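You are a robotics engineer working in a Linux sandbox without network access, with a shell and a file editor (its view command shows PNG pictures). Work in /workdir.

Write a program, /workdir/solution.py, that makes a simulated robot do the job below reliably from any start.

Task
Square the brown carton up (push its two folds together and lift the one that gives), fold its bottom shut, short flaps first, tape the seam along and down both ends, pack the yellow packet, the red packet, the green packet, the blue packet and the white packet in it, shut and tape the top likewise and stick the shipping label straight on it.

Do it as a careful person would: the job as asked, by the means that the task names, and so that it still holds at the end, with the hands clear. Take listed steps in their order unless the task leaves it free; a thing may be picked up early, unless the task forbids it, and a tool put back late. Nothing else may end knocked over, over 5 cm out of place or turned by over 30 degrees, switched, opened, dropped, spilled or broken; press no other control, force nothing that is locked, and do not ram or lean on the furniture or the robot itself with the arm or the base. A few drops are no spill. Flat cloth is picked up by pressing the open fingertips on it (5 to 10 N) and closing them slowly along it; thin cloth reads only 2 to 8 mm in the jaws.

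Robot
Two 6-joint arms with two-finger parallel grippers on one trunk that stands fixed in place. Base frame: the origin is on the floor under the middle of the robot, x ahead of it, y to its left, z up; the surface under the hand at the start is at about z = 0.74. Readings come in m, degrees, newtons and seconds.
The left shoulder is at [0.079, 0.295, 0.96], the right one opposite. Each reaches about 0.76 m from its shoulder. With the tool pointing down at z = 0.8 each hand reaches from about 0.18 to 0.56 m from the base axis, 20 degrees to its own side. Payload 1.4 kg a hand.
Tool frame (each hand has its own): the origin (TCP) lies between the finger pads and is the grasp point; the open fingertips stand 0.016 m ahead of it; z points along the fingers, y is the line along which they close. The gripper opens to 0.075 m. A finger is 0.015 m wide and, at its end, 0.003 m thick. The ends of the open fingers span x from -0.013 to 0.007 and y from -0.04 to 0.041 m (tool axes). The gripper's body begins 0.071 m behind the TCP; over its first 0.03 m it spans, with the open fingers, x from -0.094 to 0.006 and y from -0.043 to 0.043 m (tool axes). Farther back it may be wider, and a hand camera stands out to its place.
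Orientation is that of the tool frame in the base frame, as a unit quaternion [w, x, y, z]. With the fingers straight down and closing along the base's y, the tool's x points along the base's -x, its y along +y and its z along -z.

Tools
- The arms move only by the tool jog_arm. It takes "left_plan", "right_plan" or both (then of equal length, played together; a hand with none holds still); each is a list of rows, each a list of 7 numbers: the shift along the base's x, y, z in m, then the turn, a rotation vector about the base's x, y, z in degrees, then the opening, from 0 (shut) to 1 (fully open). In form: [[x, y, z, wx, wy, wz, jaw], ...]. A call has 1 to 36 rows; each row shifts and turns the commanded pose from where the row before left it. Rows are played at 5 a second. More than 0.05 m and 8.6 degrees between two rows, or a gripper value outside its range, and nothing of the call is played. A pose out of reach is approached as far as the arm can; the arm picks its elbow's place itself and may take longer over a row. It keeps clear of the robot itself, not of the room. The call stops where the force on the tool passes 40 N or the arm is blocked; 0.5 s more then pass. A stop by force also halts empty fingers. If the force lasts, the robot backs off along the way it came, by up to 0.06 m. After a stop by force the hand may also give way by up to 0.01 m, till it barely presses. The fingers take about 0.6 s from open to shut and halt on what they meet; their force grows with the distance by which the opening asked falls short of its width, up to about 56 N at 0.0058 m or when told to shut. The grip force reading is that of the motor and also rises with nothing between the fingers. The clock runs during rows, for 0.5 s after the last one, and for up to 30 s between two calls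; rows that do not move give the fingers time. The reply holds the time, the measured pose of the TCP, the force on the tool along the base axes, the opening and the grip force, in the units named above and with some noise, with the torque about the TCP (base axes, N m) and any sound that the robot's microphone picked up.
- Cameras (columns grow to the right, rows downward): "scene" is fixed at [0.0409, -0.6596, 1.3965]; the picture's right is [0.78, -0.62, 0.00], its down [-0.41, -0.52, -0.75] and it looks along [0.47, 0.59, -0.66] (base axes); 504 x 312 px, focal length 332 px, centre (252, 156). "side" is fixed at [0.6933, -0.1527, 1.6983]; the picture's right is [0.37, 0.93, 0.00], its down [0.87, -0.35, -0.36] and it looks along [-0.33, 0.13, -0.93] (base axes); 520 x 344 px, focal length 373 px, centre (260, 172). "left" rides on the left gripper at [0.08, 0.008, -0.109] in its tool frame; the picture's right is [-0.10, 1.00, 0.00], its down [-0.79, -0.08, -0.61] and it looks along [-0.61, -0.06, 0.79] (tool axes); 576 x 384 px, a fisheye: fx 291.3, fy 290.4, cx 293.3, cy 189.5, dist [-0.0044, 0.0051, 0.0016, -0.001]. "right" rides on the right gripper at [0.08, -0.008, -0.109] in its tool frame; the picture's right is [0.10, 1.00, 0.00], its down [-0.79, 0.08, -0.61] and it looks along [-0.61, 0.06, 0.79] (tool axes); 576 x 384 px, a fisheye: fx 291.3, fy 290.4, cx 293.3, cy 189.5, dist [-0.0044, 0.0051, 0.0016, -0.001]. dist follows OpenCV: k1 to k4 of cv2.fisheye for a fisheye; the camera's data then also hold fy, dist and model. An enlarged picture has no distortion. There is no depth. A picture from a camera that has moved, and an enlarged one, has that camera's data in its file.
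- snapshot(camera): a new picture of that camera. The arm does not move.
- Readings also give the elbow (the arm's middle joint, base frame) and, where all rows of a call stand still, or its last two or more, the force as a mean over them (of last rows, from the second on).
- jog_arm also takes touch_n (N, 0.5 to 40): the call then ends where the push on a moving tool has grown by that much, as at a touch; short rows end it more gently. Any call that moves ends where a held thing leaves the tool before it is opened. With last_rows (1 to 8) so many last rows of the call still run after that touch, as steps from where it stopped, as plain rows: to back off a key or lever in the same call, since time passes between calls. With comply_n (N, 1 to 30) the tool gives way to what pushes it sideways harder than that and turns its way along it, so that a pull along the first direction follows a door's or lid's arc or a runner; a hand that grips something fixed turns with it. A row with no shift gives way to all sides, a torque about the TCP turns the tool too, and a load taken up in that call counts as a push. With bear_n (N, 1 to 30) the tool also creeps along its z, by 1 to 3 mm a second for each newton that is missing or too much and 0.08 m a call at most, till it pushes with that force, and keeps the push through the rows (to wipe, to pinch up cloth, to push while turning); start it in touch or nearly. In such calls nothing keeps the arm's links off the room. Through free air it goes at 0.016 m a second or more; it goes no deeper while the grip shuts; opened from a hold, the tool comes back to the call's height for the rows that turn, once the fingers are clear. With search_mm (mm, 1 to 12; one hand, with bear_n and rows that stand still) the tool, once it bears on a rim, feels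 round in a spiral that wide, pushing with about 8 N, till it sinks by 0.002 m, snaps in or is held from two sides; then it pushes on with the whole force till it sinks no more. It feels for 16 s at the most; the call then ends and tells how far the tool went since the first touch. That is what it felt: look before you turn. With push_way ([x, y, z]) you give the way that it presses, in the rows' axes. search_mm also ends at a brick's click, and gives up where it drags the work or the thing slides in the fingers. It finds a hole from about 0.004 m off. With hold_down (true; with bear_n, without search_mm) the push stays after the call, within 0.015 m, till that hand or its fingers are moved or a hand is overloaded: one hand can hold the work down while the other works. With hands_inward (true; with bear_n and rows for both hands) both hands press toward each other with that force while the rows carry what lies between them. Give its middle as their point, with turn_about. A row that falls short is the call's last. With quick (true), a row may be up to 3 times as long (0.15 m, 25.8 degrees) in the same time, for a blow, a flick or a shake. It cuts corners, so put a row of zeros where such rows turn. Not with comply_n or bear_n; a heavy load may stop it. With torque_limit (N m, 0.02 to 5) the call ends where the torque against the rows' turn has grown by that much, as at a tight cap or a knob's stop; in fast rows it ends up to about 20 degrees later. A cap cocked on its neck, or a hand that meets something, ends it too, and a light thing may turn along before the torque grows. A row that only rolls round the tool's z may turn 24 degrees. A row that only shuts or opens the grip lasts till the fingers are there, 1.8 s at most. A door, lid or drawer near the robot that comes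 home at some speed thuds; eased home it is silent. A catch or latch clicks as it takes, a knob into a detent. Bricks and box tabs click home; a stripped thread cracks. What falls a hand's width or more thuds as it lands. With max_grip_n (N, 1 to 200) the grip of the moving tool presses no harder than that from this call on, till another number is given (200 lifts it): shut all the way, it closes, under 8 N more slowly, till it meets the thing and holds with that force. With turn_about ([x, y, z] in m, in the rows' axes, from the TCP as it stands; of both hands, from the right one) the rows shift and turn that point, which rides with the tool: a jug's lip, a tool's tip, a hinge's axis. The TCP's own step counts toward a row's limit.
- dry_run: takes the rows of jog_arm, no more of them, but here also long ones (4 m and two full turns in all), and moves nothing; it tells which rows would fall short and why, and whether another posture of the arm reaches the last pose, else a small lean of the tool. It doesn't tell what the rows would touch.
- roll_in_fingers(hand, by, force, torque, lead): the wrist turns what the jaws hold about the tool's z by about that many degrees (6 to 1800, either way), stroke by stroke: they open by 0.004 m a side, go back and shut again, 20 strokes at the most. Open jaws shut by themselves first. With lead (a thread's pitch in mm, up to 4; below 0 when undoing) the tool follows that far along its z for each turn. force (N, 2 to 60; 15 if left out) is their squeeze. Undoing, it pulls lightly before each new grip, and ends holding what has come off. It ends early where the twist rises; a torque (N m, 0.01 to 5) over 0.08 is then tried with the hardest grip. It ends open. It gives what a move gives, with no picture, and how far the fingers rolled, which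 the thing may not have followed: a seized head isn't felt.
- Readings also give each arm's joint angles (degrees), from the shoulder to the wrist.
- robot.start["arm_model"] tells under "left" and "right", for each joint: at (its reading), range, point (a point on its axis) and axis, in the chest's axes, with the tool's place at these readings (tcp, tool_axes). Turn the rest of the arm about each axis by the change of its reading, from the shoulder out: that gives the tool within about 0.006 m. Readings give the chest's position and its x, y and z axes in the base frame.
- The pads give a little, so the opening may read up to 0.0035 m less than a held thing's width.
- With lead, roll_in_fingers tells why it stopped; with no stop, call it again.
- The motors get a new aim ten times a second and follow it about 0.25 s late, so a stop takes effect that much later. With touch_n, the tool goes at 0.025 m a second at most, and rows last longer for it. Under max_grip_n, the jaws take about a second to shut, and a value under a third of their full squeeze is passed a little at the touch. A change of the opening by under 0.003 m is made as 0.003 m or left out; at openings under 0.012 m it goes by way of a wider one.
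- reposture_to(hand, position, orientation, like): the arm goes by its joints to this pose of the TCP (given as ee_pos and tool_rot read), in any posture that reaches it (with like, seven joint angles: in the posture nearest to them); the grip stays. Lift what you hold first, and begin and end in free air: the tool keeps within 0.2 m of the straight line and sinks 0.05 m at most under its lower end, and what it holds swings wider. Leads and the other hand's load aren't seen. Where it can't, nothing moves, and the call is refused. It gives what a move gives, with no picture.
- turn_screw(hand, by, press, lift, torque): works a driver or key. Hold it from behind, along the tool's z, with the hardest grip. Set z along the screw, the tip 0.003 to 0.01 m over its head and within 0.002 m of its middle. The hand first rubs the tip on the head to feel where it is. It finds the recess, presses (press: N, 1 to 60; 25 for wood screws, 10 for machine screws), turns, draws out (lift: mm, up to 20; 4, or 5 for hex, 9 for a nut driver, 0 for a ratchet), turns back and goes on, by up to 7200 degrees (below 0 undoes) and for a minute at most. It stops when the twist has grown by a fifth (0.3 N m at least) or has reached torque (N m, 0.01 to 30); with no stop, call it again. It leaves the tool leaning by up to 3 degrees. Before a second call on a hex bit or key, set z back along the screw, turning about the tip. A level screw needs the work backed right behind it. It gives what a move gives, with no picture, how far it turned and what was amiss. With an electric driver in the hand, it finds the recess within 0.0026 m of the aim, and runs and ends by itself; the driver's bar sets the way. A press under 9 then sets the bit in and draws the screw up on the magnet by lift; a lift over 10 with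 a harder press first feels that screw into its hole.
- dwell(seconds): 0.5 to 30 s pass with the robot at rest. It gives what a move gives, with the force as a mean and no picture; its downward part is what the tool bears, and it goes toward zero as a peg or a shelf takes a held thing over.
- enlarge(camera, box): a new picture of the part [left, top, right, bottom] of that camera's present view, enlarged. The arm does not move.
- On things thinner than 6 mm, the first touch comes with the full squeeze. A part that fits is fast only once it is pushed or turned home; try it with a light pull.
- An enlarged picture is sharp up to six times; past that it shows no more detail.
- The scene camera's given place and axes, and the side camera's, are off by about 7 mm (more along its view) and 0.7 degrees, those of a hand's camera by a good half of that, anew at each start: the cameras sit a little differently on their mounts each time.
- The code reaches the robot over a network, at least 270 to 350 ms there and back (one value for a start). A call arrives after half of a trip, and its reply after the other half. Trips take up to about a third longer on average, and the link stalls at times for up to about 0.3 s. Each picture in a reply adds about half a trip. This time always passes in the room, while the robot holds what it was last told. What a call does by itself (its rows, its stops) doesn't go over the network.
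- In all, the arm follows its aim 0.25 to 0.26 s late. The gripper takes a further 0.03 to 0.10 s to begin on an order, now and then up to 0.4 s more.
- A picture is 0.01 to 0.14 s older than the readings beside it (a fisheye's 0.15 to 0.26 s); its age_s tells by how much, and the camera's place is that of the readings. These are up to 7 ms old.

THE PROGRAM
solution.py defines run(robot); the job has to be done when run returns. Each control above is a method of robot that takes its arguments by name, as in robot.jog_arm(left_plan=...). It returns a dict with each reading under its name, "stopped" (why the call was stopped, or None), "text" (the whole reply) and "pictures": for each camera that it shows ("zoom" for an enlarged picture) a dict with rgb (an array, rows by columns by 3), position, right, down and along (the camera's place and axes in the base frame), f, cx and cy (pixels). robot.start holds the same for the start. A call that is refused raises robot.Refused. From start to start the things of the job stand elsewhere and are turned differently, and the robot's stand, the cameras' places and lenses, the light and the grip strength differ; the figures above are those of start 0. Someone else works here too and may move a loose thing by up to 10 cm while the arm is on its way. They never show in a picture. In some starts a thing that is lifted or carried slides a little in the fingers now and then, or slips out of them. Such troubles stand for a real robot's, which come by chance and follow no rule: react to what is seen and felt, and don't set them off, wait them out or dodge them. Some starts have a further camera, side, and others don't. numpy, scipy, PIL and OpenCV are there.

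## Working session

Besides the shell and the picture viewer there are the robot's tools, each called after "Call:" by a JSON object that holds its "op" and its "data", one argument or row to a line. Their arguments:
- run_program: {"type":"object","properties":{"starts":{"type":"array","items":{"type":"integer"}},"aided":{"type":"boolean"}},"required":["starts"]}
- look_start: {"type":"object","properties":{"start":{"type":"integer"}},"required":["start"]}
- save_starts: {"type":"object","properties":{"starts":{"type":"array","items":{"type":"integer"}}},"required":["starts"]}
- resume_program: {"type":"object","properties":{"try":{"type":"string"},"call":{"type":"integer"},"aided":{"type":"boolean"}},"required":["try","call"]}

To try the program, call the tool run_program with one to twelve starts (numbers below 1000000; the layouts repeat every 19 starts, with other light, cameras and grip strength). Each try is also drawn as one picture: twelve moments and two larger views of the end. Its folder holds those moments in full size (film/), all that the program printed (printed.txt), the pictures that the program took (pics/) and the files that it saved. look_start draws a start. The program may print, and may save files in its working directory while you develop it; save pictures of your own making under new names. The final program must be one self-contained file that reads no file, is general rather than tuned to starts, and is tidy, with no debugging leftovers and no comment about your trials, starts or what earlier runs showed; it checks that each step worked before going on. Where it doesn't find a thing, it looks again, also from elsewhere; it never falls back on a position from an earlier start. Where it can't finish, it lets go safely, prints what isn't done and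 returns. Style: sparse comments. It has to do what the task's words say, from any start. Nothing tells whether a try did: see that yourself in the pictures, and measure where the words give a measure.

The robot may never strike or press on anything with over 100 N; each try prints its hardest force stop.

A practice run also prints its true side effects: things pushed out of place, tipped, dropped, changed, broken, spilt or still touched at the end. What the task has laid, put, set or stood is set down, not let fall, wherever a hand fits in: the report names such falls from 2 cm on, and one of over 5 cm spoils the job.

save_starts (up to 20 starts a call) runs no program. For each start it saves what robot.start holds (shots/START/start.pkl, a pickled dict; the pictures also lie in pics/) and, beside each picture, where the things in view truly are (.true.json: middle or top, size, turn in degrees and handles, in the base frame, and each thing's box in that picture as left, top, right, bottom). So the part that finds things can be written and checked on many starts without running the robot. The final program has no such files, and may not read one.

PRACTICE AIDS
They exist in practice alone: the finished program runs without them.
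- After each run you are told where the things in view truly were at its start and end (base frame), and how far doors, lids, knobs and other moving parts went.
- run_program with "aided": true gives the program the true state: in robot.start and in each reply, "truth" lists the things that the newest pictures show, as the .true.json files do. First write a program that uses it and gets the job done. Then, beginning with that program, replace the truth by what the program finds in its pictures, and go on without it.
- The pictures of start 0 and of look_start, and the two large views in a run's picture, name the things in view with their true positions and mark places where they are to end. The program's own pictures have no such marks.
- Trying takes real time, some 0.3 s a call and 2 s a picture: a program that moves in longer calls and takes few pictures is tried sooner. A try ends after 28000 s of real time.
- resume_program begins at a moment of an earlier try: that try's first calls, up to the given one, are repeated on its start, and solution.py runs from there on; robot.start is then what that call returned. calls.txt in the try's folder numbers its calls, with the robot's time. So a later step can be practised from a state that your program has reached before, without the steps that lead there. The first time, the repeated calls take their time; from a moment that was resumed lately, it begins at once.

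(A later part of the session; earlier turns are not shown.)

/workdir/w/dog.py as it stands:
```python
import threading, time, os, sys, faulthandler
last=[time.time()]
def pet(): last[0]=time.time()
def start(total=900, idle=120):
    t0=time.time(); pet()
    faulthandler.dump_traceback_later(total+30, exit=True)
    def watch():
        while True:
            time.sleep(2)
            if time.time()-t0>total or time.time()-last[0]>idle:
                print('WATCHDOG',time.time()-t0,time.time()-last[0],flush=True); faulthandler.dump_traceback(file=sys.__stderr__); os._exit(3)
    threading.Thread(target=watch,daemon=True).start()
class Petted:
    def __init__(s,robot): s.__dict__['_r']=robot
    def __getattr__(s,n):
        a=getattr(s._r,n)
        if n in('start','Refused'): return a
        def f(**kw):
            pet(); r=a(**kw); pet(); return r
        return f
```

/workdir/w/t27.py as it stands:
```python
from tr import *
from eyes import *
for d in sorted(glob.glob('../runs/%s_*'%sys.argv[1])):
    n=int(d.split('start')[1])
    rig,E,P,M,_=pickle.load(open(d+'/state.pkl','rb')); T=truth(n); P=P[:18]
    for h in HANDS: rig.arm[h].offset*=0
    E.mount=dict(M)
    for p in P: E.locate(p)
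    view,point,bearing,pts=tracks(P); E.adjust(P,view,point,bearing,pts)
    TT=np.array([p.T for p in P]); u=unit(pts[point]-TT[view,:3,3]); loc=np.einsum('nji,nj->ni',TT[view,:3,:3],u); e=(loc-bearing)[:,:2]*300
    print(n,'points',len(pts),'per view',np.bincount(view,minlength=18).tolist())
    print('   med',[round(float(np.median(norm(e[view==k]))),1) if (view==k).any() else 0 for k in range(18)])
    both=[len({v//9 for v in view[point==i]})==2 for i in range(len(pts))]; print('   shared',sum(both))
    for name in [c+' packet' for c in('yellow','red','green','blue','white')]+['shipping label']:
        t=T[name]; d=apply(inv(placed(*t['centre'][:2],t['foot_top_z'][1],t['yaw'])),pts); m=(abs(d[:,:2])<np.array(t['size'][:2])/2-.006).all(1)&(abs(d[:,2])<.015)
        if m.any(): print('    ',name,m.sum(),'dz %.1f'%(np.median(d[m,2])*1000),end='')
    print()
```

```bash
cd /workdir; cat w/dev0.py; cat w/em.py; ls w runs shots | head -200
```

```text
import sys, pickle, time, json
sys.path.insert(0,'/workdir/old')
from geo import *
import dog, re
np.set_printoptions(precision=4,suppress=True,linewidth=160)
START=pickle.load(open('/workdir/shots/0/start.pkl','rb'))
DOWN=tool(-Z,-X)
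def rd(r,h):
    w,x,y,z=r[h+'_tool_rot']
    return pose(r[h+'_ee_pos'],Rotation.from_quat([x,y,z,w]).as_matrix())
class Bot:
    def __init__(s,robot,limit=900,res=None):
        dog.start(limit); robot=dog.Petted(robot)
        s.robot=robot; s.r=robot.start
        if 'left_ee_pos' not in s.r: s.r=robot.dwell(seconds=0.5)
        am=robot.start.get('arm_model',START['arm_model'])
        s.chain={h:Chain(am[h],vec(0,0,.96)) for h in ('left','right')}
        s.cmd={h:rd(s.r,h) for h in ('left','right')}
        s.jaw={h:min(1,s.r[h+'_opening']/0.075) for h in ('left','right')}
        s.log=[]; s.n=0; s.states=[]
        if res:
            t=s.r['time_s']; s.states=[x for x in pickle.load(open('/workdir/runs/%s/state.pkl'%res,'rb')) if x[0]<=t+.01 or t==0]
            s.cmd,s.jaw=dict(s.states[-1][1]),dict(s.states[-1][2])
            if t==0:
                f=robot._r
                for h in s.cmd: f.c[h]=s.cmd[h]; f.q[h]=s.states[-1][3][h] if len(s.states[-1])>3 else anyik(s.chain[h],s.cmd[h])[0]
                s.r=f.rep()
    def T(s,h): return rd(s.r,h)
    def q(s,h): return np.array(s.r[h+'_joint angles'])[Chain.USED]
    def F(s,h): return np.array(s.r[h+'_ft_force'])
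    def play(s,paths,jaw={},step=0.03,turn=7,hold=0,show=True,**kw):
        # paths: hand -> list of poses
        hs=list(paths); n=len(paths[hs[0]]); rows={h:[] for h in hs}; cur={h:s.cmd[h] for h in hs}; seq={h:[] for h in hs}
        for h in hs: s.jaw[h]=jaw.get(h,s.jaw[h])
        for i in range(n):
            m=max(1,*[math.ceil(max(np.linalg.norm(paths[h][i][:3,3]-cur[h][:3,3])/step,angle(paths[h][i][:3,:3]@cur[h][:3,:3].T)/turn)-1e-6) for h in hs])
            for h in hs:
                A=cur[h]
                for k in range(1,m+1):
                    B=blend(A,paths[h][i],k/m)
                    rows[h].append([*map(float,B[:3,3]-cur[h][:3,3]),*map(float,np.degrees(logr(B[:3,:3]@cur[h][:3,:3].T))),float(s.jaw[h])]); cur[h]=B; seq[h].append(B)
        for h in hs:
            rows[h]+=[[0]*6+[float(s.jaw[h])]]*hold; seq[h]+=[cur[h]]*hold
        N=len(rows[hs[0]])
        for a in range(0,N,36):
            s.r=s.robot.jog_arm(**{h+'_plan':rows[h][a:a+36] for h in hs},**kw)
            if s.r['stopped']:
                print('STOP',s.r['stopped'])
                for h in hs: s.cmd[h]=s.T(h)
                break
            m=re.search(r'out of reach.*?row (\d+)',s.r['text'])
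            if m:
                for h in hs: s.cmd[h]=s.T(h)
                break
            for h in hs: s.cmd[h]=seq[h][min(a+35,N-1)]
        s.states.append((s.r['time_s'],dict(s.cmd),dict(s.jaw),{h:s.q(h) for h in s.cmd})); pickle.dump(s.states,open('state.pkl','wb'))
        for h in hs:
            if not s.r['stopped'] and 'out of reach' not in s.r['text']: s.log.append((h,s.cmd[h],s.q(h),s.F(h),np.array(s.r[h+'_wrist_torque'])))
        pickle.dump(s.log,open('ft.pkl','wb'))
        extra=[l[:170] for l in s.r['text'].split('\n') if not l.startswith(('stops so far','stopped in','left_','right_','time_s','chest','left joints allow','right joints allow'))]
        if extra and extra!=['']: print('   >>',extra)
        if show:
            for h in hs: s.show(h)
        return s.r
    def show(s,h):
        T=s.T(h)
        print('t%.0f %s p%s e%s er%.1f F%s o%.4f g%.0f q%s'%(s.r['time_s'],h[0],np.round(T[:3,3],3),np.round((T[:3,3]-s.cmd[h][:3,3])*1000,0),angle(T[:3,:3]@s.cmd[h][:3,:3].T),s.F(h),s.r[h+'_opening'],s.r[h+'_finger_force'],np.round(s.q(h)).astype(int)))
    def go(s,h,T,jaw=None,**kw):
        return s.play({h:T if isinstance(T,list) else [T]},{} if jaw is None else {h:jaw},**kw)
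    def go2(s,L,R,**kw):
        return s.play({'left':L if isinstance(L,list) else [L],'right':R if isinstance(R,list) else [R]},**kw)
    def rel(s,h,d,**kw): return s.go(h,shifted(s.cmd[h],np.array(d,float)),**kw)
    def snap(s,cam,name=None):
        r=s.robot.snapshot(camera=cam); p=r['pictures'][cam]; s.truth=r.get('truth')
        if name: cv2.imwrite(name+'.png',p['rgb'][...,::-1])
        return p
    def zoom(s,cam,box,name=None):
        r=s.robot.enlarge(camera=cam,box=[int(b) for b in box]); p=r['pictures']['zoom']; s.truth=r.get('truth')
        if name: cv2.imwrite(name+'.png',p['rgb'][...,::-1])
        return p
    def zoomat(s,cam,P,rad,name=None):
        if not hasattr(s,'cams'): s.cams={}
        if cam not in s.cams or cam in('left','right'): s.cams[cam]=Picture(s.snap(cam))
        c=s.cams[cam]; uv=c.project(P); r=rad/np.linalg.norm(P-c.T[:3,3])*c.f[0]
        return s.zoom(cam,[max(0,uv[0]-r*1.5),max(0,uv[1]-r),min(c.w,uv[0]+r*1.5),min(c.h,uv[1]+r)],name)
    def things(s,cams=('side','scene')):
        T={}
        for c in cams:
            s.snap(c)
            for t in s.truth: T[t['name'].replace('brown ','')]=t
        return T
    def carton(s,cams=('side','scene')):
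        T=s.things(cams); c=T.get('carton',{})
        print('   carton',c.get('centre'),'yaw',c.get('yaw'),'tilt',c.get('tilt'),{k[7:].replace(' flap','').replace('bottom','B').replace('top','T'):t['now'] for k,t in sorted(T.items()) if k.startswith('carton ') and 'now' in t})
        return T
OFF={0:{'left':vec(-.2,.3,-.3,.9,.1,-.2),'right':vec(-.6,.2,0,.4,-1.2,2.8)}}
def fix(b,h,T,n=0):
    c=b.chain[h]; q,m=c.ik(T,b.q(h),80)
    if m>.002: print('IK miss',h,round(m,3),q.round())
    return c.fk(q-OFF[n][h])
def true(b,h,n=0): return b.chain[h].fk(b.q(h)+OFF[n][h])
def tip(p,R): return pose(np.array(p,float)-R[:,2]*.016,R)
def clamp_pose(sg,u,half,gam,phi,ctr):
    # sg +1 right, -1 left; u carton long axis to the right; phi 0 forward .. 90 down
    v=np.cross(Z,u); a=v*math.cos(math.radians(phi))-Z*math.sin(math.radians(phi))
    z=-sg*u*math.cos(math.radians(gam))+a*math.sin(math.radians(gam))
    R=tool(z,-sg*u)
    return pose(ctr+sg*u*half-R@vec(.006,0,.016),R)
def anyik(ch,T,seeds=([0,30,90,30,90,0],[0,30,110,-40,60,80],[0,30,110,-40,120,-80],[0,40,90,0,40,100],[0,40,90,0,140,-100],[0,30,110,-40,60,-80],[0,30,110,-40,120,80])):
    best=None
    for s in seeds:
        q,m=ch.ik(T,np.array(s,float),60); sc=(m>.001,-ch.margin(q) if m<=.001 else m)
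        if best is None or sc<best[0]: best=(sc,q,m)
    return best[1],best[2]
ROLLER=vec(.139,-.05,0)
def grip(tau,gx,flip=False,gz=0):
    t=math.radians(tau); s=-1 if flip else 1
    return pose(vec(gx,-.017,gz),tool(vec(math.sin(t),0,-math.cos(t)),-s*vec(math.cos(t),0,math.sin(t))))
def gunat(p,drag,lean):
    # roller centre at p, upright, handle leaning toward drag by lean deg
    gz=np.cross(-Z,-drag); R=rot(np.cross(Z,drag),lean)@np.column_stack([-Z,-drag,gz])
    return pose(p-R@ROLLER,R)
def sounds(r): return [l for l in r['text'].split('\n') if 'ound' in l or 'heard' in l]

def truth_of(b,word,cams=('left','side','scene','right')):
    out={}
    for c in cams:
        b.snap(c)
        for t in b.truth or []:
            if any(w in t['name'] for w in word.split('|')): t.pop('box',None); out[t['name']]=t
    for t in out.values(): print('    ',t)
    return out
def lp(u,wall,gam,phi,sg=1):
    v=np.cross(Z,u); a=v*math.cos(math.radians(phi))-Z*math.sin(math.radians(phi))
    z=sg*u*math.cos(math.radians(gam))+a*math.sin(math.radians(gam))
    return tip(wall,tool(z,a))
def short(b,cams=('side','scene')):
    T={}
    for c in cams:
        b.snap(c)
        for t in b.truth or []: T[t['name'].replace('brown ','')]=t
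    w={k[7:12].strip():t['centre'] for k,t in T.items() if k.endswith('wall')}
    c=T.get('carton',{})
    print('   C',c.get('centre'),c.get('yaw'),c.get('tilt'),w,{k[7:].replace(' flap','').replace(' bottom','B').replace(' top','T').replace(' wall','W'):round(t['now']) for k,t in sorted(T.items()) if k.startswith('carton ') and 'now' in t and abs(t['now'])>2})
    return T
def fixq(b,h,T,n=0):
    c=b.chain[h]; q,m=c.ik(T,b.q(h),80)
    if m>.001: q,m=anyik(c,T)
    if m>.002: print('IK miss',h,round(m,3),q.round())
    return q-OFF[n][h]
def jgo(b,goals,n=12,**kw):
    P={}
    for h,T in goals.items():
        c=b.chain[h]; q1=fixq(b,h,T); q0=c.ik(b.cmd[h],b.q(h))[0]
        P[h]=[c.fk(q0+(q1-q0)*s) for s in np.linspace(0,1,n+1)[1:]]
    return b.play(P,**kw)
HAND=np.array([[x,y,z] for x,z in((0,.016),(-.094,-.055),(-.094,-.09),(.006,-.09)) for y in(-.043,.043)]+[[.097,0,-.11],[.097,0,-.13],[-.072,0,-.15]])
def lowest(ch,q):
    T,P,_=ch.frames(q); H=apply(T,HAND); i=H[:,2].argmin()
    return min((H[i,2],'hand%d'%i),(P[4,2]-.04,'J5'),(P[3,2]-.04,'J4'))
def rep(b,cams=('side','scene')):
    T={}
    for c in cams:
        b.snap(c)
        for t in b.truth or []: T[t['name'].replace('brown ','')]=t
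    c=T.get('carton',{})
    print('   C',c.get('centre'),c.get('yaw'),c.get('tilt'),' '.join('%s=%.0f'%(k[7:].replace(' flap','').replace(' bottom','B').replace(' top','T').replace(' wall','W'),t['now']) for k,t in sorted(T.items()) if k.startswith('carton ') and 'now' in t and abs(t['now'])>2))
    return T
def near(ch,T,q0,at=vec(0,0,.016),keep=5,wo=.02,iters=60):
    q=np.array(q0,float); goal=apply(T,at); lo,hi=ch.lo+keep,ch.hi-keep; q=np.clip(q,lo,hi)
    for _ in range(iters):
        F,pts,axes=ch.frames(q); p=apply(F,at)
        e=np.r_[goal-p,wo*cv2.Rodrigues(T[:3,:3]@F[:3,:3].T)[0].ravel()]
        J=np.vstack([np.cross(axes,p-pts).T,wo*axes.T]); free=np.ones(6,bool)
        for _ in range(3):
            Jf=J*free; d=np.degrees(np.linalg.solve(Jf.T@Jf+1e-6*np.eye(6),Jf.T@e))
            out=((q<=lo+1e-6)&(d<0))|((q>=hi-1e-6)&(d>0))
            if not out.any(): break
            free&=~out
        new=np.clip(q+d*min(1,15/(np.abs(d).max()+1e-9)),lo,hi)
        if np.abs(new-q).max()<.01: break
        q=new
    F=ch.fk(q)
    return q,np.linalg.norm(apply(F,at)-goal),angle(T[:3,:3]@F[:3,:3].T)
def soft(b,h,T,n=0):
    c=b.chain[h]; q,m,a=near(c,T,b.q(h),keep=7)
    if m>.003 or a>12: print('soft miss',h,round(m,3),round(a),q.round())
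    return c.fk(q)
def gunrep(b,cams=('left','side','scene','right')):
    for c in cams:
        b.snap(c)
        for t in b.truth or []:
            if 'gun' in t['name']: t.pop('box',None); print('   G',c,t['centre'],t['yaw'],t['tilt'],t['foot_top_z'],t.get('handles')); return t
def settle(b,h,T,n=2,**kw):
    # T true pose wanted; returns the correction (cmd = C applied to fix(T))
    for _ in range(n):
        A=true(b,h); dp=T[:3,3]-A[:3,3]; dR=T[:3,:3]@A[:3,:3].T
        b.go(h,pose(b.cmd[h][:3,3]+dp,dR@b.cmd[h][:3,:3]),hold=1,**kw)
    F=fix(b,h,T); return b.cmd[h][:3,3]-F[:3,3], b.cmd[h][:3,:3]@F[:3,:3].T
class Tp:
    def __init__(s,b,c,yaw,dp=vec(.003,-.003,.02),dR=None):
        s.b=b; s.c=c; s.u=level(yaw); s.v=np.cross(Z,s.u); s.gf=grip(5,-.042,True,gz=-.007)
    def K(s,a,h,l,fn=0,fd=0,w=0):
        # fn: force toward drag (N), fd: force down; gravity and load by joint compliance
        b=s.b; ch=b.chain['right']; G=gunat(s.c+s.u*a+Z*h+s.v*w,-s.u,l); q,m=ch.ik(G@s.gf,b.q('right'),80)
        if m>.002: print('IK miss',m,q.round())
        T,pts,ax=ch.frames(q); tau=np.zeros(6)
        for p,f in((apply(G,ROLLER),-s.u*fn-Z*fd),(apply(G,vec(.02,0,0)),Z*4.7)):
            tau+=np.cross(ax,p-pts)@f
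        return ch.fk(q-OFF[0]['right']+tau/KQ)
    def st(s,n=None,at=0):
        b=s.b; T=true(b,'right')@inv(s.gf); p=apply(T,ROLLER)-s.c
        print('   roller',np.round([p@s.u,p@s.v,p[2]],4),'lean %.1f'%math.degrees(math.asin(T[:3,0]@s.u)),'tq',b.r['right_wrist_torque'],'Fl',b.F('left')); rep(b)
        if n: b.zoomat('scene',s.c+s.u*at,.13,n)
KQ=vec(1.8,4,4,.33,.19,.2)
def load(b,h,T,f,p=None,q0=None):
    ch=b.chain[h]; q,m=ch.ik(T,b.q(h) if q0 is None else q0,80)
    if m>.002: print('IK miss',h,m,q.round())
    T,pts,ax=ch.frames(q); p=apply(T,vec(0,0,.016)) if p is None else p
    return ch.fk(q-OFF[0][h]+np.cross(ax,p-pts)@f/KQ)
def jq(b,h,qs,n=8,**kw):
    c=b.chain[h]; q0=c.ik(b.cmd[h],b.q(h))[0]; P=[]
    for q1 in qs:
        q1=np.array(q1,float); P+=[c.fk(q0+(q1-q0)*s) for s in np.linspace(0,1,n+1)[1:]]; q0=q1
    return b.go(h,P,**kw)
tn=lambda a: math.tan(math.radians(a)); sn=lambda a: math.sin(math.radians(a)); cs=lambda a: math.cos(math.radians(a))
def cpose(b,c0,yaw0):
    T=rep(b); W={k[7:12].strip():np.array(t['centre']) for k,t in T.items() if k.endswith('wall')}
    if 'carton' in T: W['front']=np.array(T['carton']['centre'])
    if b.r['time_s']==0: return c0,yaw0
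    if len(W)<4:
        yaw=T['carton']['yaw']; c=W['front']+np.cross(Z,level(yaw))*.0865*np.sign(np.cross(Z,level(yaw))@(c0-W['front'])); print('   pose~',c.round(4),yaw); return vec(c[0],c[1],c0[2]),yaw
    c=sum(W.values())/4; d=W['right']-W['left']; yaw=yaw0+wrap(heading(d)-yaw0,180)
    print('   pose',c.round(4),round(yaw,1)); return vec(c[0],c[1],c0[2]),yaw
def flaps(b,c,yaw,tag='a'):
    u=level(yaw); v=np.cross(Z,u); SG={'left':-1,'right':1}
    b.jaw={'left':0,'right':0}
    def P(h,a,w,z,t,fw,x): return fix(b,h,soft(b,h,tip(c+u*a+v*w+Z*z,rot(u,fw)@tool(-Z+u*tn(t),x))))
    def S(h,th,r=.06): return P(h,SG[h]*(.126-r*sn(th)),-.025,r*cs(th),-SG[h]*(30-15*max(0,th)/120),15*(h=='right'),-v)
    def both(f,args,**kw): b.play({h:[f(h,*a) for a in args] for h in SG},**kw)
    Q=lambda h,a,z,t:P(h,SG[h]*a,-.025,z,-SG[h]*t,20*(h=='right'),-v)
    G={}
    for h in SG:
        T=tip(c+u*SG[h]*.17-v*.025+Z*.07,rot(u,20*(h=='right'))@tool(-Z-SG[h]*u*tn(25),-v)); G[h]=b.chain[h].fk(near(b.chain[h],T,vec(60,10,100,40,90,90) if h=='left' else vec(0,30,70,70,80,-40),keep=7)[0])
    jgo(b,G)
    both(S,[(-15,.065)])
    both(S,[(t,) for t in range(0,121,15)],step=.01); rep(b)
    both(Q,[(.075,.03,20),(.09,.11,25)],step=.02); c,yaw=cpose(b,c,yaw); u=level(yaw); v=np.cross(Z,u)
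    H=lambda a,w,z,t=35,fw=25: P('right',a,w,z,-t,fw,-u)
    def G(sg,phi,back=0,off=0):
        hinge=c+sg*v*.0865; R=tool(-Z+u*tn(62),-u); return about(hinge,u,sg*phi)@pose(hinge-u*.097+Z*.062-R[:,2]*back+sg*v*off,R)
    N=lambda *a: fix(b,'left',G(-1,*a)); F=lambda *a: fix(b,'left',G(1,*a))
    b.go('left',shifted(b.cmd['left'],-u*.1),show=False)
    jgo(b,{'left':G(-1,0,.07)},jaw={'left':.55})
    b.go2([N(0,.07),N(0,.05)],[H(.03,0,.12,25,30),H(-.06,.03,.11,30,30)])
    b.go2([N(0,.02),N(0)],[H(-.06,.035,.04),H(-.06,.035,-.014)],step=.015)
    b.go('left',N(0),jaw=0,hold=5,max_grip_n=15); rep(b); b.zoomat('side',c,.2,tag+'0')
    b.go('left',[N(p) for p in(15,30,45)],turn=5); rep(b)
    b.go2([N(55),N(65),N(73)],[H(-.055,.045,.01),H(-.04,.045,.05),H(.06,0,.10,25,30)]); rep(b)
    b.go('right',[H(.075,-.035,.06,15,20),H(.075,-.035,.026,15,20)]); rep(b)
    b.go('left',[N(73,0,.002),N(70,0,.006),N(66,0,.008)],jaw=.5,hold=2); b.go('left',N(66,.07,.008)); rep(b)
    b.go('right',H(.075,-.04,-.006,15,20),step=.01); c,yaw=cpose(b,c,yaw); u=level(yaw); v=np.cross(Z,u); b.zoomat('side',c,.2,tag+'1')
    jgo(b,{'left':G(1,0,.07)},jaw={'left':.55})
    b.go('left',[F(0,.02),F(0)],step=.015,show=False)
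    b.go('left',F(0),jaw=0,hold=5,max_grip_n=15); rep(b)
    b.go('left',[F(p) for p in(10,20,40,60,80)],turn=5); rep(b); b.zoomat('side',c,.2,tag+'2')
    b.go('left',[F(60),F(42)],turn=6); b.go('left',F(42),jaw=.55,hold=3); c,yaw=cpose(b,c,yaw); u=level(yaw); v=np.cross(Z,u)
    b.go('left',F(42,.07),show=False)
    L=lambda a,w,z: P('left',a,w,z,28,0,-u)
    b.go('left',[L(-.085,.012,.085)],jaw=1)
    b.go('left',[L(-.085,.01,.04),L(-.085,0,-.006)],step=.012); rep(b)
    b.go('right',[H(.1,-.03,.06,15,20),H(.18,0,.09,0,25)]); b.zoomat('side',c,.2,tag+'3')
    return cpose(b,c,yaw)
def standup(b,c,yaw,c1,yaw1,far=.1355,psi=60):
    dep=far+.0505
    u0=level(yaw); p0=vec(c[0],c[1],.74)+np.cross(Z,u0)*far; p1=vec(c1[0],c1[1],.74)-np.cross(Z,level(yaw1))*.088
    def G(th,bend,back=0,dz=0,entry=False):
        k=th/90; u=level(yaw+(yaw1-yaw)*k*k); v=np.cross(Z,u); piv=p0+(p1-p0)*k; hinge=piv-v*dep+Z*.175
        M=about(piv,u,-th); p=hinge-v*.068-u*.045; z=v*cs(psi)+u*sn(psi)
        T=M@about(p if entry else hinge,u,-bend)@pose(p,tool(z,np.cross(Z,z)))
        return shifted(T,-T[:3,2]*back+Z*dz)
    jgo(b,{'left':G(0,15,.11,dz=.08,entry=True),'right':pose(vec(.3,-.5,.98),DOWN)},jaw={'left':.55})
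    b.go('left',[fix(b,'left',G(0,12,.1,entry=True))])
    b.go('left',fix(b,'left',G(0,12,entry=True)),step=.015); rep(b)
    b.go('left',b.cmd['left'],0,hold=6,max_grip_n=25)
    for ths in(range(0,46,5),range(50,91,5)):
        b.go('left',[fix(b,'left',G(t,15*(1-t/90))) for t in ths],step=.015); rep(b)
    b.go('left',b.cmd['left'],.45,hold=4)
    b.go('left',fix(b,'left',G(90,0,.03,dz=.05)),step=.01)
from arm import Arm
AR={h:Arm(h,START['arm_model'][h],np.array(START['chest position'])) for h in('left','right')}
def getgun(b,gf,G=pose(vec(.34,-.472,.769),rot(Z,5))):
    F=lambda T:fix(b,'right',T)
    g=grip(30,-.052,gz=-.004); G2=about(apply(G,vec(.035,.009,0)),Z,35)@G
    b.go('right',F(pose(vec(.33,-.46,1.0),DOWN)),.7,show=False)
    b.go('right',F(shifted(G@g,-(G@g)[:3,2]*.06)),step=.03,show=False); b.go('right',F(G@g),step=.01,hold=1)
    b.go('right',b.cmd['right'],0,hold=4,max_grip_n=200)
    b.go('right',[F(shifted(G@g,Z*.02)),F(shifted(G2@g,Z*.02)),F(shifted(G2@g,Z*.004))],step=.01,turn=5,hold=1)
    b.go('right',b.cmd['right'],.7,hold=3,show=False)
    b.go('right',F(shifted(G2@g,Z*.10)),step=.03,show=False); t=gunrep(b)
    if t: G2=pose(vec(*t['centre']),rot(Z,t['yaw']))
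    jgo(b,{'right':shifted(G2@gf,Z*.10)},n=24)
    b.go('right',F(shifted(G2@gf,Z*.04)),step=.03,show=False); b.go('right',F(shifted(G2@gf,Z*.002)),step=.01,hold=1)
    b.go('right',b.cmd['right'],0,hold=4)
    b.go('right',F(shifted(G2@gf,Z*.05)),step=.01); gunrep(b)
    b.go('right',F(shifted(G2@gf,Z*.2)),step=.02)
    return G2
def sidehold(b,c,u,a=-.036,w=.065):
    v=np.cross(Z,u); d=unit(u*.34-v*.94)
    def Lp(h,f):
        T=tip(c+u*a+v*w+Z*h,tool(-Z+d*tn(27),d)); return load(b,'left',T,-Z*f,q0=AR['left'].ik(T)[0])
    return Lp
def tape1(b,t):
    K=t.K; st=t.st; c,u=t.c,t.u
    T=gunat(c+u*.20,-u,0)@t.gf; jq(b,'right',[AR['right'].ik(shifted(T,Z*.02))[0]],n=20,turn=6); gunrep(b)
    b.go('right',[K(.17,-.052,0),K(.14,-.052,0)],step=.012); st()
    b.go('right',[K(.136,-.052,0,6)],turn=3,hold=1); st()
    b.go('right',[K(.136,-.02,0,6,-1),K(.136,.0,0,5,-1),K(.132,.018,0,2,0)],step=.008,turn=3); st()
    b.go('right',[K(.118,.02,0,0,0),K(.116,.014,0,0,7)],step=.008,turn=3); st()
    b.go('right',[K(.03,.014,3,1,7)],step=.008,turn=3); st('b0',.05)
    b.go('left',pose(b.cmd['left'][:3,3]-b.cmd['left'][:3,2]*.04,b.cmd['left'][:3,:3]),show=False)
    Lp=sidehold(b,c,u); jq(b,'left',[AR['left'].ik(Lp(.035,0))[0]],n=16,jaw=0)
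    b.go('left',[Lp(0,0),Lp(0,10)],step=.012,turn=3); st()
    b.go('right',[K(.03-.14*s,.014,3+45*s,1,7) for s in np.linspace(0,1,15)],step=.03,turn=4); st('b1')
def tape2(b,t):
    K=t.K; st=t.st; c,u=t.c,t.u
    b.go('right',[K(-.122-.014*cs(p),.014*sn(p),48,-5*cs(p),7*sn(p)) for p in(90,60,30,0)],step=.008,turn=3); st()
    b.go('right',[K(-.136,-.052,48,-5)],step=.008,turn=3); st('b2',-.1); b.zoomat('side',c-u*.15,.2,'b3')
def putgun(b,G2,gf):
    F=lambda T:fix(b,'right',T)
    jq(b,'right',[AR['right'].ik(shifted(G2@gf,Z*.2))[0]],n=20,turn=6)
    b.go('right',F(shifted(G2@gf,Z*.04)),step=.02,show=False); b.go('right',F(shifted(G2@gf,Z*.001)),step=.008,hold=1); gunrep(b)
    b.go('right',b.cmd['right'],.7,hold=3,show=False)
    b.go('right',F(shifted(G2@gf,Z*.12)),step=.03,show=False); gunrep(b)
def padpose(P,u,s,tilt,fw,cam=-1,half=.1238):
    v=np.cross(Z,u); R=rot(u,fw)@tool(-Z-s*u*tn(tilt),cam*v); y=R[:,1]*np.sign(R[:,1]@u)*s
    return pose(P+s*u*half-R[:,2]*.014-y*.0375,R)
def cmdof(h,T,p=None,f=None):
    q,m=AR[h].ik(T)
    if m<3: print('miss',h,round(float(m)),q.round())
    return AR[h].fk(q-OFF[0][h]+(0 if f is None else AR[h].give(q,p,f)))
def play2(b,L,**kw): return b.play({h:[x[h] for x in L] for h in('left','right')},**kw)
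def jq2(b,H,n=12,**kw):
    P={}
    for h in H:
        q0=AR[h].ik(b.cmd[h])[0]; q1=AR[h].ik(H[h])[0]; P[h]=[AR[h].fk(q0+(q1-q0)*s) for s in np.linspace(0,1,n+1)[1:]]
    return b.play(P,**kw)
def sandwich(b,c,yaw,c1,yaw1,z,zup):
    def sand(c,yaw,half,z):
        u=level(yaw); v=np.cross(Z,u); p=vec(c[0],c[1],z); R=next((R for R in (tool(-Z-u*tn(t),-u) for t in range(8,-30,-2)) if AR['right'].ik(pose(p+u*half-R@vec(.006,0,.016),R))[1]>7))
        return dict(left=cmdof('left',tip(p-u*(half+.003),tool(-Z+u*.7,-v))),right=cmdof('right',pose(p+u*half-R@vec(.006,0,.016),R)))
    jq2(b,sand(c,yaw,.155,zup),jaw={'left':0,'right':1}); play2(b,[sand(c,yaw,.15,z),sand(c,yaw,.135,z)],show=False); play2(b,[sand(c,yaw,.121,z)],step=.008)
    play2(b,[sand(c+s*(c1-c),yaw+(yaw1-yaw)*s,.121,z) for s in np.linspace(0,1,12)],hold=1)
    play2(b,[sand(c1,yaw1,.15,z),sand(c1,yaw1,.155,zup)],step=.02,show=False)

def pack(b,c,yaw,name,a,w,beta,e,layer=0,force=8,tag=None):
    u=level(yaw); v=np.cross(Z,u); T=b.things(('side','scene'))[name+' packet']; p=np.array(T['centre']); best=None
    g=pose(vec(-e,0,.017),rot(Y,-beta)@tool(-Z,X)@np.eye(3))
    g=pose(vec(-e,0,.013),tool(-Z-X*tn(beta),X))
    for k in(0,180):
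        G=pose(p,rot(Z,T['yaw']+k))@g; q,m=AR['left'].ik(G); sc=min(m,1000*trunk_gap(AR['left'].balls(q)[2:]))
        if best is None or sc>best[0]: best=(sc,G)
    G=best[1]; print(name,'score',best[0])
    C=lambda T:cmdof('left',T)
    jq2(b,{'left':C(shifted(G,Z*.12))},jaw={'left':.95},show=False); b.go('left',C(shifted(G,Z*.04)),show=False); b.go('left',C(G),step=.012,hold=1)
    b.go('left',b.cmd['left'],0,hold=7,max_grip_n=force)
    b.go('left',C(shifted(G,Z*.20)),step=.03)
    sg=np.sign(w); Pk=about(vec(c[0],c[1],.747+.034*layer)+u*a+v*(w+sg*.025),u,sg*-8*0)@pose(vec(c[0],c[1],.747+.017+.034*layer)+u*a+v*w,rot(u,sg*8)@rot(Z,yaw+180))
    D=shifted(Pk@g,Z*(.004 if w else .001))
    jq2(b,{'left':C(pose(vec(*D[:2,3],.98),D[:3,:3]))},n=16)
    b.go('left',[C(shifted(D,Z*.06))],step=.025,show=False); b.go('left',[C(D)],step=.012,hold=1); rep(b)
    if tag: b.zoomat('side',c,.2,tag); b.snap('left',tag+'h')
    b.go('left',b.cmd['left'],.78,hold=3,show=False)
    b.go('left',C(pose(vec(*D[:2,3],.95),D[:3,:3])),step=.025,show=False)
    T=b.things(('side','left')).get(name+' packet'); 
    if T: d=np.array(T['centre'])-c; print('   placed',round(d@u,3),round(d@v,3),T['centre'][2],T['yaw'],T['tilt'])
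from arm import trunk_gap

def pgrip(e,beta,h=.008):
    # packet frame; e: TCP along +X (camera side); beta>0: fingers point toward -X
    return pose(vec(e,0,h),tool(-Z-X*tn(beta),X))
def pickp(b,h,G,force=8):
    C=lambda T:cmdof(h,T)
    jq2(b,{h:C(shifted(G,Z*.10))},jaw={h:.98},show=False); b.go(h,C(shifted(G,Z*.04)),show=False); b.go(h,C(G),step=.012,hold=1)
    b.go(h,b.cmd[h],0,hold=7,max_grip_n=force)
    b.go(h,C(shifted(G,Z*.07)),step=.02)
def relay(b,name,spot,syaw):
    T=b.things(('side','scene'))[name+' packet']; p=np.array(T['centre']); best=None
    for k in(0,180):
      for k2 in(0,180):
        for beta in(0,-15,15,-30,30):
            g=pgrip(0,beta); G=pose(p,rot(Z,T['yaw']+k))@g; D=pose(spot,rot(Z,syaw+k2))@g
            q,m=AR['left'].ik(np.array([G,shifted(G,Z*.1),D,shifted(D,Z*.1)])); sc=min(m.min(),15,1000*trunk_gap(AR['left'].balls(q)[:,2:]).min())-abs(beta)*.1
            if best is None or sc>best[0]: best=(sc,G,D)
    sc,G,D=best; print(name,'relay score',sc); C=lambda T:cmdof('left',T)
    pickp(b,'left',G); jq2(b,{'left':C(shifted(D,Z*.07))},show=False); b.go('left',C(shifted(D,Z*.002)),step=.012,hold=1)
    b.go('left',b.cmd['left'],.98,hold=3,show=False); b.go('left',C(shifted(D,Z*.1)),show=False)
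    jq2(b,{'left':pose(vec(.3,.3,.95),DOWN)},show=False)
def pack(b,c,yaw,name,a,w,beta,e,layer=0,force=8,tag=None):
    u=level(yaw); v=np.cross(Z,u); T=b.things(('side','scene'))[name+' packet']; p=np.array(T['centre']); best=None; h='right'
    if hasattr(b.robot._r,'ch'): p=vec(.26,0,.757); T=dict(yaw=48); c=vec(.385,-.18,.841); yaw=-42; u=level(yaw); v=np.cross(Z,u)
    g=pgrip(e,beta)
    for k in(0,180):
        G=pose(p,rot(Z,T['yaw']+k))@g; q,m=AR[h].ik(G); sc=min(m,1000*trunk_gap(AR[h].balls(q)[2:]))
        if best is None or sc>best[0]: best=(sc,G)
    G=best[1]; print(name,'score',best[0])
    C=lambda T:cmdof(h,T)
    S=lambda T:C(b.chain[h].fk(near(b.chain[h],T,np.clip(AR[h].ik(T)[0],AR[h].lo+8,AR[h].hi-8),at=vec(0,0,0),keep=7)[0]))
    jq2(b,{h:S(shifted(G,Z*.21))},jaw={h:.98},show=False); pickp(b,h,G,force)
    b.go(h,S(shifted(G,Z*.21)),step=.03)
    sg=np.sign(w); Pk=pose(vec(c[0],c[1],.747+.017+.034*layer)+u*a+v*w,rot(u,sg*8)@rot(Z,yaw+180))
    D=shifted(Pk@g,Z*(.005 if w else .002)); E=shifted(D,-v*w*.5)
    jq2(b,{h:S(pose(vec(*E[:2,3],.975),D[:3,:3]))},n=16)
    b.go(h,[S(shifted(E,Z*.14)),S(shifted(E,Z*.07)),C(shifted(D,Z*.04))],step=.02); b.go(h,[C(D)],step=.01,hold=1); rep(b)
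    if tag: b.zoomat('side',c,.2,tag); b.snap(h,tag+'h')
    b.go(h,b.cmd[h],.78,hold=3,show=False)
    b.go(h,[C(shifted(D,Z*.04)),S(shifted(E,Z*.07)),S(shifted(E,Z*.14)),S(pose(vec(*E[:2,3],.96),D[:3,:3]))],step=.025,show=False)
    T=b.things(('side',h)).get(name+' packet')
    if T: d=np.array(T['centre'])-c; print('   placed',round(d@u,3),round(d@v,3),T['centre'][2],T['yaw'],T['tilt'])
    jq2(b,{h:pose(vec(.3,-.42,.98),DOWN)},show=False)
from dev0 import *
def load(n):
    data,T0,side,scene=pickle.load(open(f'../runs/005_start{n}/cal.pkl','rb')); Ts,cnt,P=pickle.load(open(f'../runs/005_start{n}/ba.pkl','rb'))
    st=pickle.load(open(f'../shots/{n}/start.pkl','rb')); ch={h:Chain(st['arm_model'][h],vec(0,0,.96)) for h in('left','right')}
    D=[]
    for d,T,c in zip(data,Ts,cnt):
        h=d['h']; Tr=rd(d['r'],h); C=inv(Tr)@Picture(d['p']).T
        if c>30: D.append(dict(h=h,q=np.array(d['r'][h+'_joint angles'])[Chain.USED],Tr=Tr,C=C,Tc=T,cmd=d['cmd']))
    return D,ch,Ts,(side,scene),T0
if __name__=='__main__':
  for n in (0,1,8,17):
    D,ch,Ts,cams,T0=load(n)
    if n==0:
        for d in D[::3]:
            Tt=d['Tc']@inv(d['C']); E=inv(d['Tr'])@Tt
            print(d['h'][0],d['q'].round(),'dp(base)',((Tt[:3,3]-d['Tr'][:3,3])*1000).round(1),'dr(tool)',np.degrees(logr(E[:3,:3])).round(1),'fk-read',((ch[d['h']].fk(d['q'])-d['Tr'])[:3,3]*1000).round(1))
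        print(D[0]['C'],D[-1]['C'])
    def model(x,d,mode):
        k=0 if d['h']=='left' else 1; y=x[7+k*24:7+k*24+24]; c=ch[d['h']]
        F,pts,ax=c.frames(d['q']); dq=y[:6].copy()
        if mode>=1:
            com=F[:3,3]-F[:3,2]*.1-F[:3,0]*.04
            tau=np.einsum('ij,ij->i',ax,np.cross(com-pts,-Z))
            dq+=y[12:18]*tau
            if mode>=2: dq+=y[18:24]*np.tanh(tau/.01)
        return c.fk(d['q']+dq)@inv(F)@d['Tr']@d['C']@pose(y[6:9]/1000,rotv(np.radians(y[9:12])))
    def res(x,mode):
        S=pose(x[:3]/1000,rotv(np.radians(x[3:6]))); out=[]
        for d in D:
            Tc=d['Tc'].copy(); Tc[:3,3]=vec(.4,0,.75)+(Tc[:3,3]-vec(.4,0,.75))*(1+x[6]/100); Tc=S@Tc
            M=model(x,d,mode); out+=[*((M-Tc)[:3,3]*1000),*(np.degrees(logr(M[:3,:3]@Tc[:3,:3].T))*4)]
        return np.r_[out,x*.02]
    for mode in (0,1,2):
        r=least_squares(res,np.zeros(55),args=(mode,),max_nfev=6); e=r.fun[:-55].reshape(-1,6)
        print(n,'mode',mode,'rms mm',e[:,:3].std(0).round(2),'deg',(e[:,3:].std(0)/4).round(2),'S',r.x[:7].round(1))
        if mode!=1:
          for k in(0,1): y=r.x[7+k*24:31+k*24]; print('    off',y[:6].round(1),'mount',y[6:12].round(1),*(['k',y[12:18].round(1),'bl',y[18:].round(1)] if mode else []))
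runs:
002_start0
003_start0
004_start2
005_start0
005_start1
005_start17
005_start8
006_start0
007_start0
008_start0
009_start0
010_start0
011_start0
012_start0
013_start0
014_start0
015_start0
016_start0
017_start0
018_start0
019_start0
020_start0
021_start0
022_start0
023_start0
024_start0
025_start0
026_start0
027_start0
028_start0
029_start0
030_start0
031_start0
032_start0
033_start0
034_start0
035_start0
036_start0
037_start0
038_start0
039_start0
040_start0
041_start0
042_start0
043_start0
044_start0
045_start0
046_start0
047_start0
048_start0
049_start0
050_start0
051_start0
052_start0
053_start0
054_start0
055_start0
056_start0
057_start0
058_start0
059_start0
060_start0
060_start107
060_start5
061_start107
061_start5

shots:
0
1
10
11
12
13
14
15
16
17
18
2
3
4
5
6
7
8
9

w:
__pycache__
a.png
b.png
ba.py
c.png
col.py
dev0.py
dog.py
dv.py
em.py
fake.py
fake0.py
gv.py
gv2.py
lay.py
lib.pkl
mont.py
plot.py
t1.py
t10.py
t11.py
t12.py
t13.py
t14.py
t15.py
t16.py
t17.py
t18.py
t18b.py
t2.py
t20.py
t21.py
t22.py
t23.py
t24.py
t25.py
t26.py
t27.py
t3.py
t4.py
t5.py
t6.py
t7.py
t8.py
t9.py
tr.py
```

```bash
cd /workdir; cat w/dv.py w/fake.py w/tr.py w/dog.py w/t26.py; cd w; time python3 t27.py 061
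```

```text
import sys, pickle, time, json, os, glob
sys.path.insert(0,'/workdir/src'); sys.path.insert(0,'/workdir/w')
import numpy as np, cv2
cv2.setNumThreads(1)
np.set_printoptions(precision=4,suppress=True,linewidth=170)
import dog
from mont import mont
from dv import *
from eyes import *
class Refused(Exception): pass
class Fake:
    Refused=Refused
    def __init__(s,n=0):
        s.start=pickle.load(open(f'/workdir/shots/{n}/start.pkl','rb')); s.n=n; r=Rig(s); s.arm=r.arm; s.c=dict(r.sent); s.t=0; s.j={h:1 for h in HANDS}; s.calls=0
        s.mount={h:inv(s.c[h])@Picture(h,s.start['pictures'][h]).T for h in HANDS}
    def rep(s,txt=''):
        r=dict(stopped=None,text=txt,time_s=s.t,pictures={}); s.calls+=1; s.t+=.4
        for h in HANDS:
            T=s.c[h]; x,y,z,w=Rotation.from_matrix(T[:3,:3]).as_quat()
            r[h+'_ee_pos']=list(T[:3,3]); r[h+'_tool_rot']=[w,x,y,z]; r[h+'_ft_force']=[0,0,0]; r[h+'_opening']=s.j[h]*.075; r[h+'_finger_force']=0; r[h+'_mean force']=[0,0,0]; r[h+'_wrist_torque']=[0,0,0]
            r[h+'_joint angles']=list(np.insert(s.arm[h].ik(T)[0],2,0))
        return r
    def jog_arm(s,left_plan=None,right_plan=None,**kw):
        P={h:p for h,p in(('left',left_plan),('right',right_plan)) if p}
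        for i in range(len(list(P.values())[0])):
            s.t+=.2; N=dict(s.c)
            for h,p in P.items():
                assert len(p)<=36
                r=np.array(p[i]); assert norm(r[:3])<=.05 and norm(r[3:6])<=8.6 and 0<=r[6]<=1,r
                N[h]=pose(s.c[h][:3,3]+r[:3],rotv(np.radians(r[3:6]))@s.c[h][:3,:3]); s.j[h]=r[6]
            Q={h:s.arm[h].ik(N[h]) for h in HANDS}
            for h in P:
                q,m=Q[h]
                if m<-1: return s.rep(f'{h} hand out of reach: row {i+1} q {q.round()}')
                if trunk_gap(s.arm[h].balls(q,hand_balls(s.j[h]*.075))[4:])<-.003: return s.rep(f'{h} hand out of reach: body, row {i+1} q {q.round()}')
            if gap(*[s.arm[h].balls(Q[h][0]) for h in HANDS])<.015: return s.rep(f'hand out of reach: other arm, row {i+1}')
            s.c=N
        s.t+=.5
        return s.rep()
    def dwell(s,seconds): s.t+=seconds; return s.rep()
    def pic(s,camera):
        p=dict(s.start['pictures'][camera])
        if camera in HANDS: T=s.c[camera]@s.mount[camera]; p.update(position=T[:3,3],right=T[:3,0],down=T[:3,1],along=T[:3,2])
        return p
    def snapshot(s,camera): return dict(s.rep(),pictures={camera:s.pic(camera)})
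    def enlarge(s,camera,box): return dict(s.rep(),pictures={'zoom':s.pic(camera)})
    def reposture_to(s,hand,position,orientation,like=None):
        w,x,y,z=orientation; s.c[hand]=pose(position,Rotation.from_quat([x,y,z,w]).as_matrix()); return s.rep()
from dv import *
def truth(n):
    T={}
    for c in ('side','scene','left','right'):
        for t in json.load(open(f'/workdir/shots/{n%19}/pics/000_{c}.true.json'))['things']: T[t['name']]=t
    return T
import threading, time, os, sys, faulthandler
last=[time.time()]
def pet(): last[0]=time.time()
def start(total=900, idle=120):
    t0=time.time(); pet()
    faulthandler.dump_traceback_later(total+30, exit=True)
    def watch():
        while True:
            time.sleep(2)
            if time.time()-t0>total or time.time()-last[0]>idle:
                print('WATCHDOG',time.time()-t0,time.time()-last[0],flush=True); faulthandler.dump_traceback(file=sys.__stderr__); os._exit(3)
    threading.Thread(target=watch,daemon=True).start()
class Petted:
    def __init__(s,robot): s.__dict__['_r']=robot
    def __getattr__(s,n):
        a=getattr(s._r,n)
        if n in('start','Refused'): return a
        def f(**kw):
            pet(); r=a(**kw); pet(); return r
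        return f
from tr import *
from eyes import *
def flat(P,T,w,h,res):
    G=grid(np.arange(h/2,-h/2,-res),np.arange(-w/2,w/2,res))[:,::-1]; n=len(np.arange(-w/2,w/2,res)); W=apply(T,np.c_[G,0*G[:,0]])
    S=[]
    for p in P:
        if p.name not in HANDS or norm(p.T[:3,3]-T[:3,3])>.55: continue
        uv=p.project(W).astype(np.float32); v=cv2.remap(p.rgb,uv.reshape(-1,n,2),None,1).astype(float); v[~p.shows(W).reshape(-1,n)]=np.nan; S.append(v)
    im=np.nan_to_num(np.nanmedian(S,0)).astype(np.uint8)
    k=int(round(.01/res)); cy,cx=im.shape[0]//2,n//2
    im[cy%k::k,cx%k::k]=(255,0,255); im[cy-1:cy+2,cx-1:cx+2]=(0,255,255); return im
import warnings; warnings.simplefilter('ignore')
ims=[]
for n in (0,5):
    rig,E,P=pickle.load(open(f'../runs/060_start{n}/state.pkl','rb')); T=truth(n)
    for c in('yellow','red','green','blue','white'):
        t=T[c+' packet']; ims.append(flat(P,placed(*t['centre'][:2],.774,t['yaw']),.14,.1,.0004))
    t=T['shipping label']; ims.append(flat(P,placed(*t['centre'][:2],.815,t['yaw']),.2,.2,.0005))
    g={0:(.34,-.472,5),5:(.527,-.588,3)}[n]; ims.append(flat(P,placed(*g[:2],.796,g[2]),.35,.2,.001))
    t=T['brown carton']; ims.append(flat(P,placed(*t['centre'][:2],.75,t['yaw'])@pose((.085,0,0)),.46,.34,.00125))
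print({k:v for k,v in truth(0).items() if 'label' in k})
mont(ims,'a.png',4)
107 points 291 per view [108, 84, 80, 121, 120, 98, 98, 76, 80, 21, 41, 53, 18, 83, 81, 79, 36, 19]
   med [0.4, 2.3, 0.3, 0.4, 0.6, 3.3, 0.3, 0.6, 0.6, 1.2, 3.7, 0.4, 2.6, 0.7, 1.0, 0.4, 1.0, 0.2]
   shared 189
     yellow packet 8 dz 2.7     red packet 23 dz -0.7     green packet 26 dz -0.7     blue packet 22 dz -2.6     white packet 46 dz -1.1     shipping label 15 dz -5.3
5 points 360 per view [93, 72, 109, 105, 159, 92, 116, 85, 94, 41, 61, 81, 67, 141, 77, 99, 58, 38]
   med [0.4, 0.4, 0.3, 0.6, 1.0, 2.0, 0.3, 0.5, 0.9, 1.0, 0.8, 1.3, 0.3, 0.6, 1.8, 0.3, 0.6, 0.4]
   shared 284
     yellow packet 12 dz 3.8     red packet 46 dz 1.0     green packet 48 dz 0.3     blue packet 38 dz 0.3     white packet 24 dz -0.5     shipping label 10 dz -2.2
real	0m7.947s
user	0m7.323s
sys	0m0.496s
```

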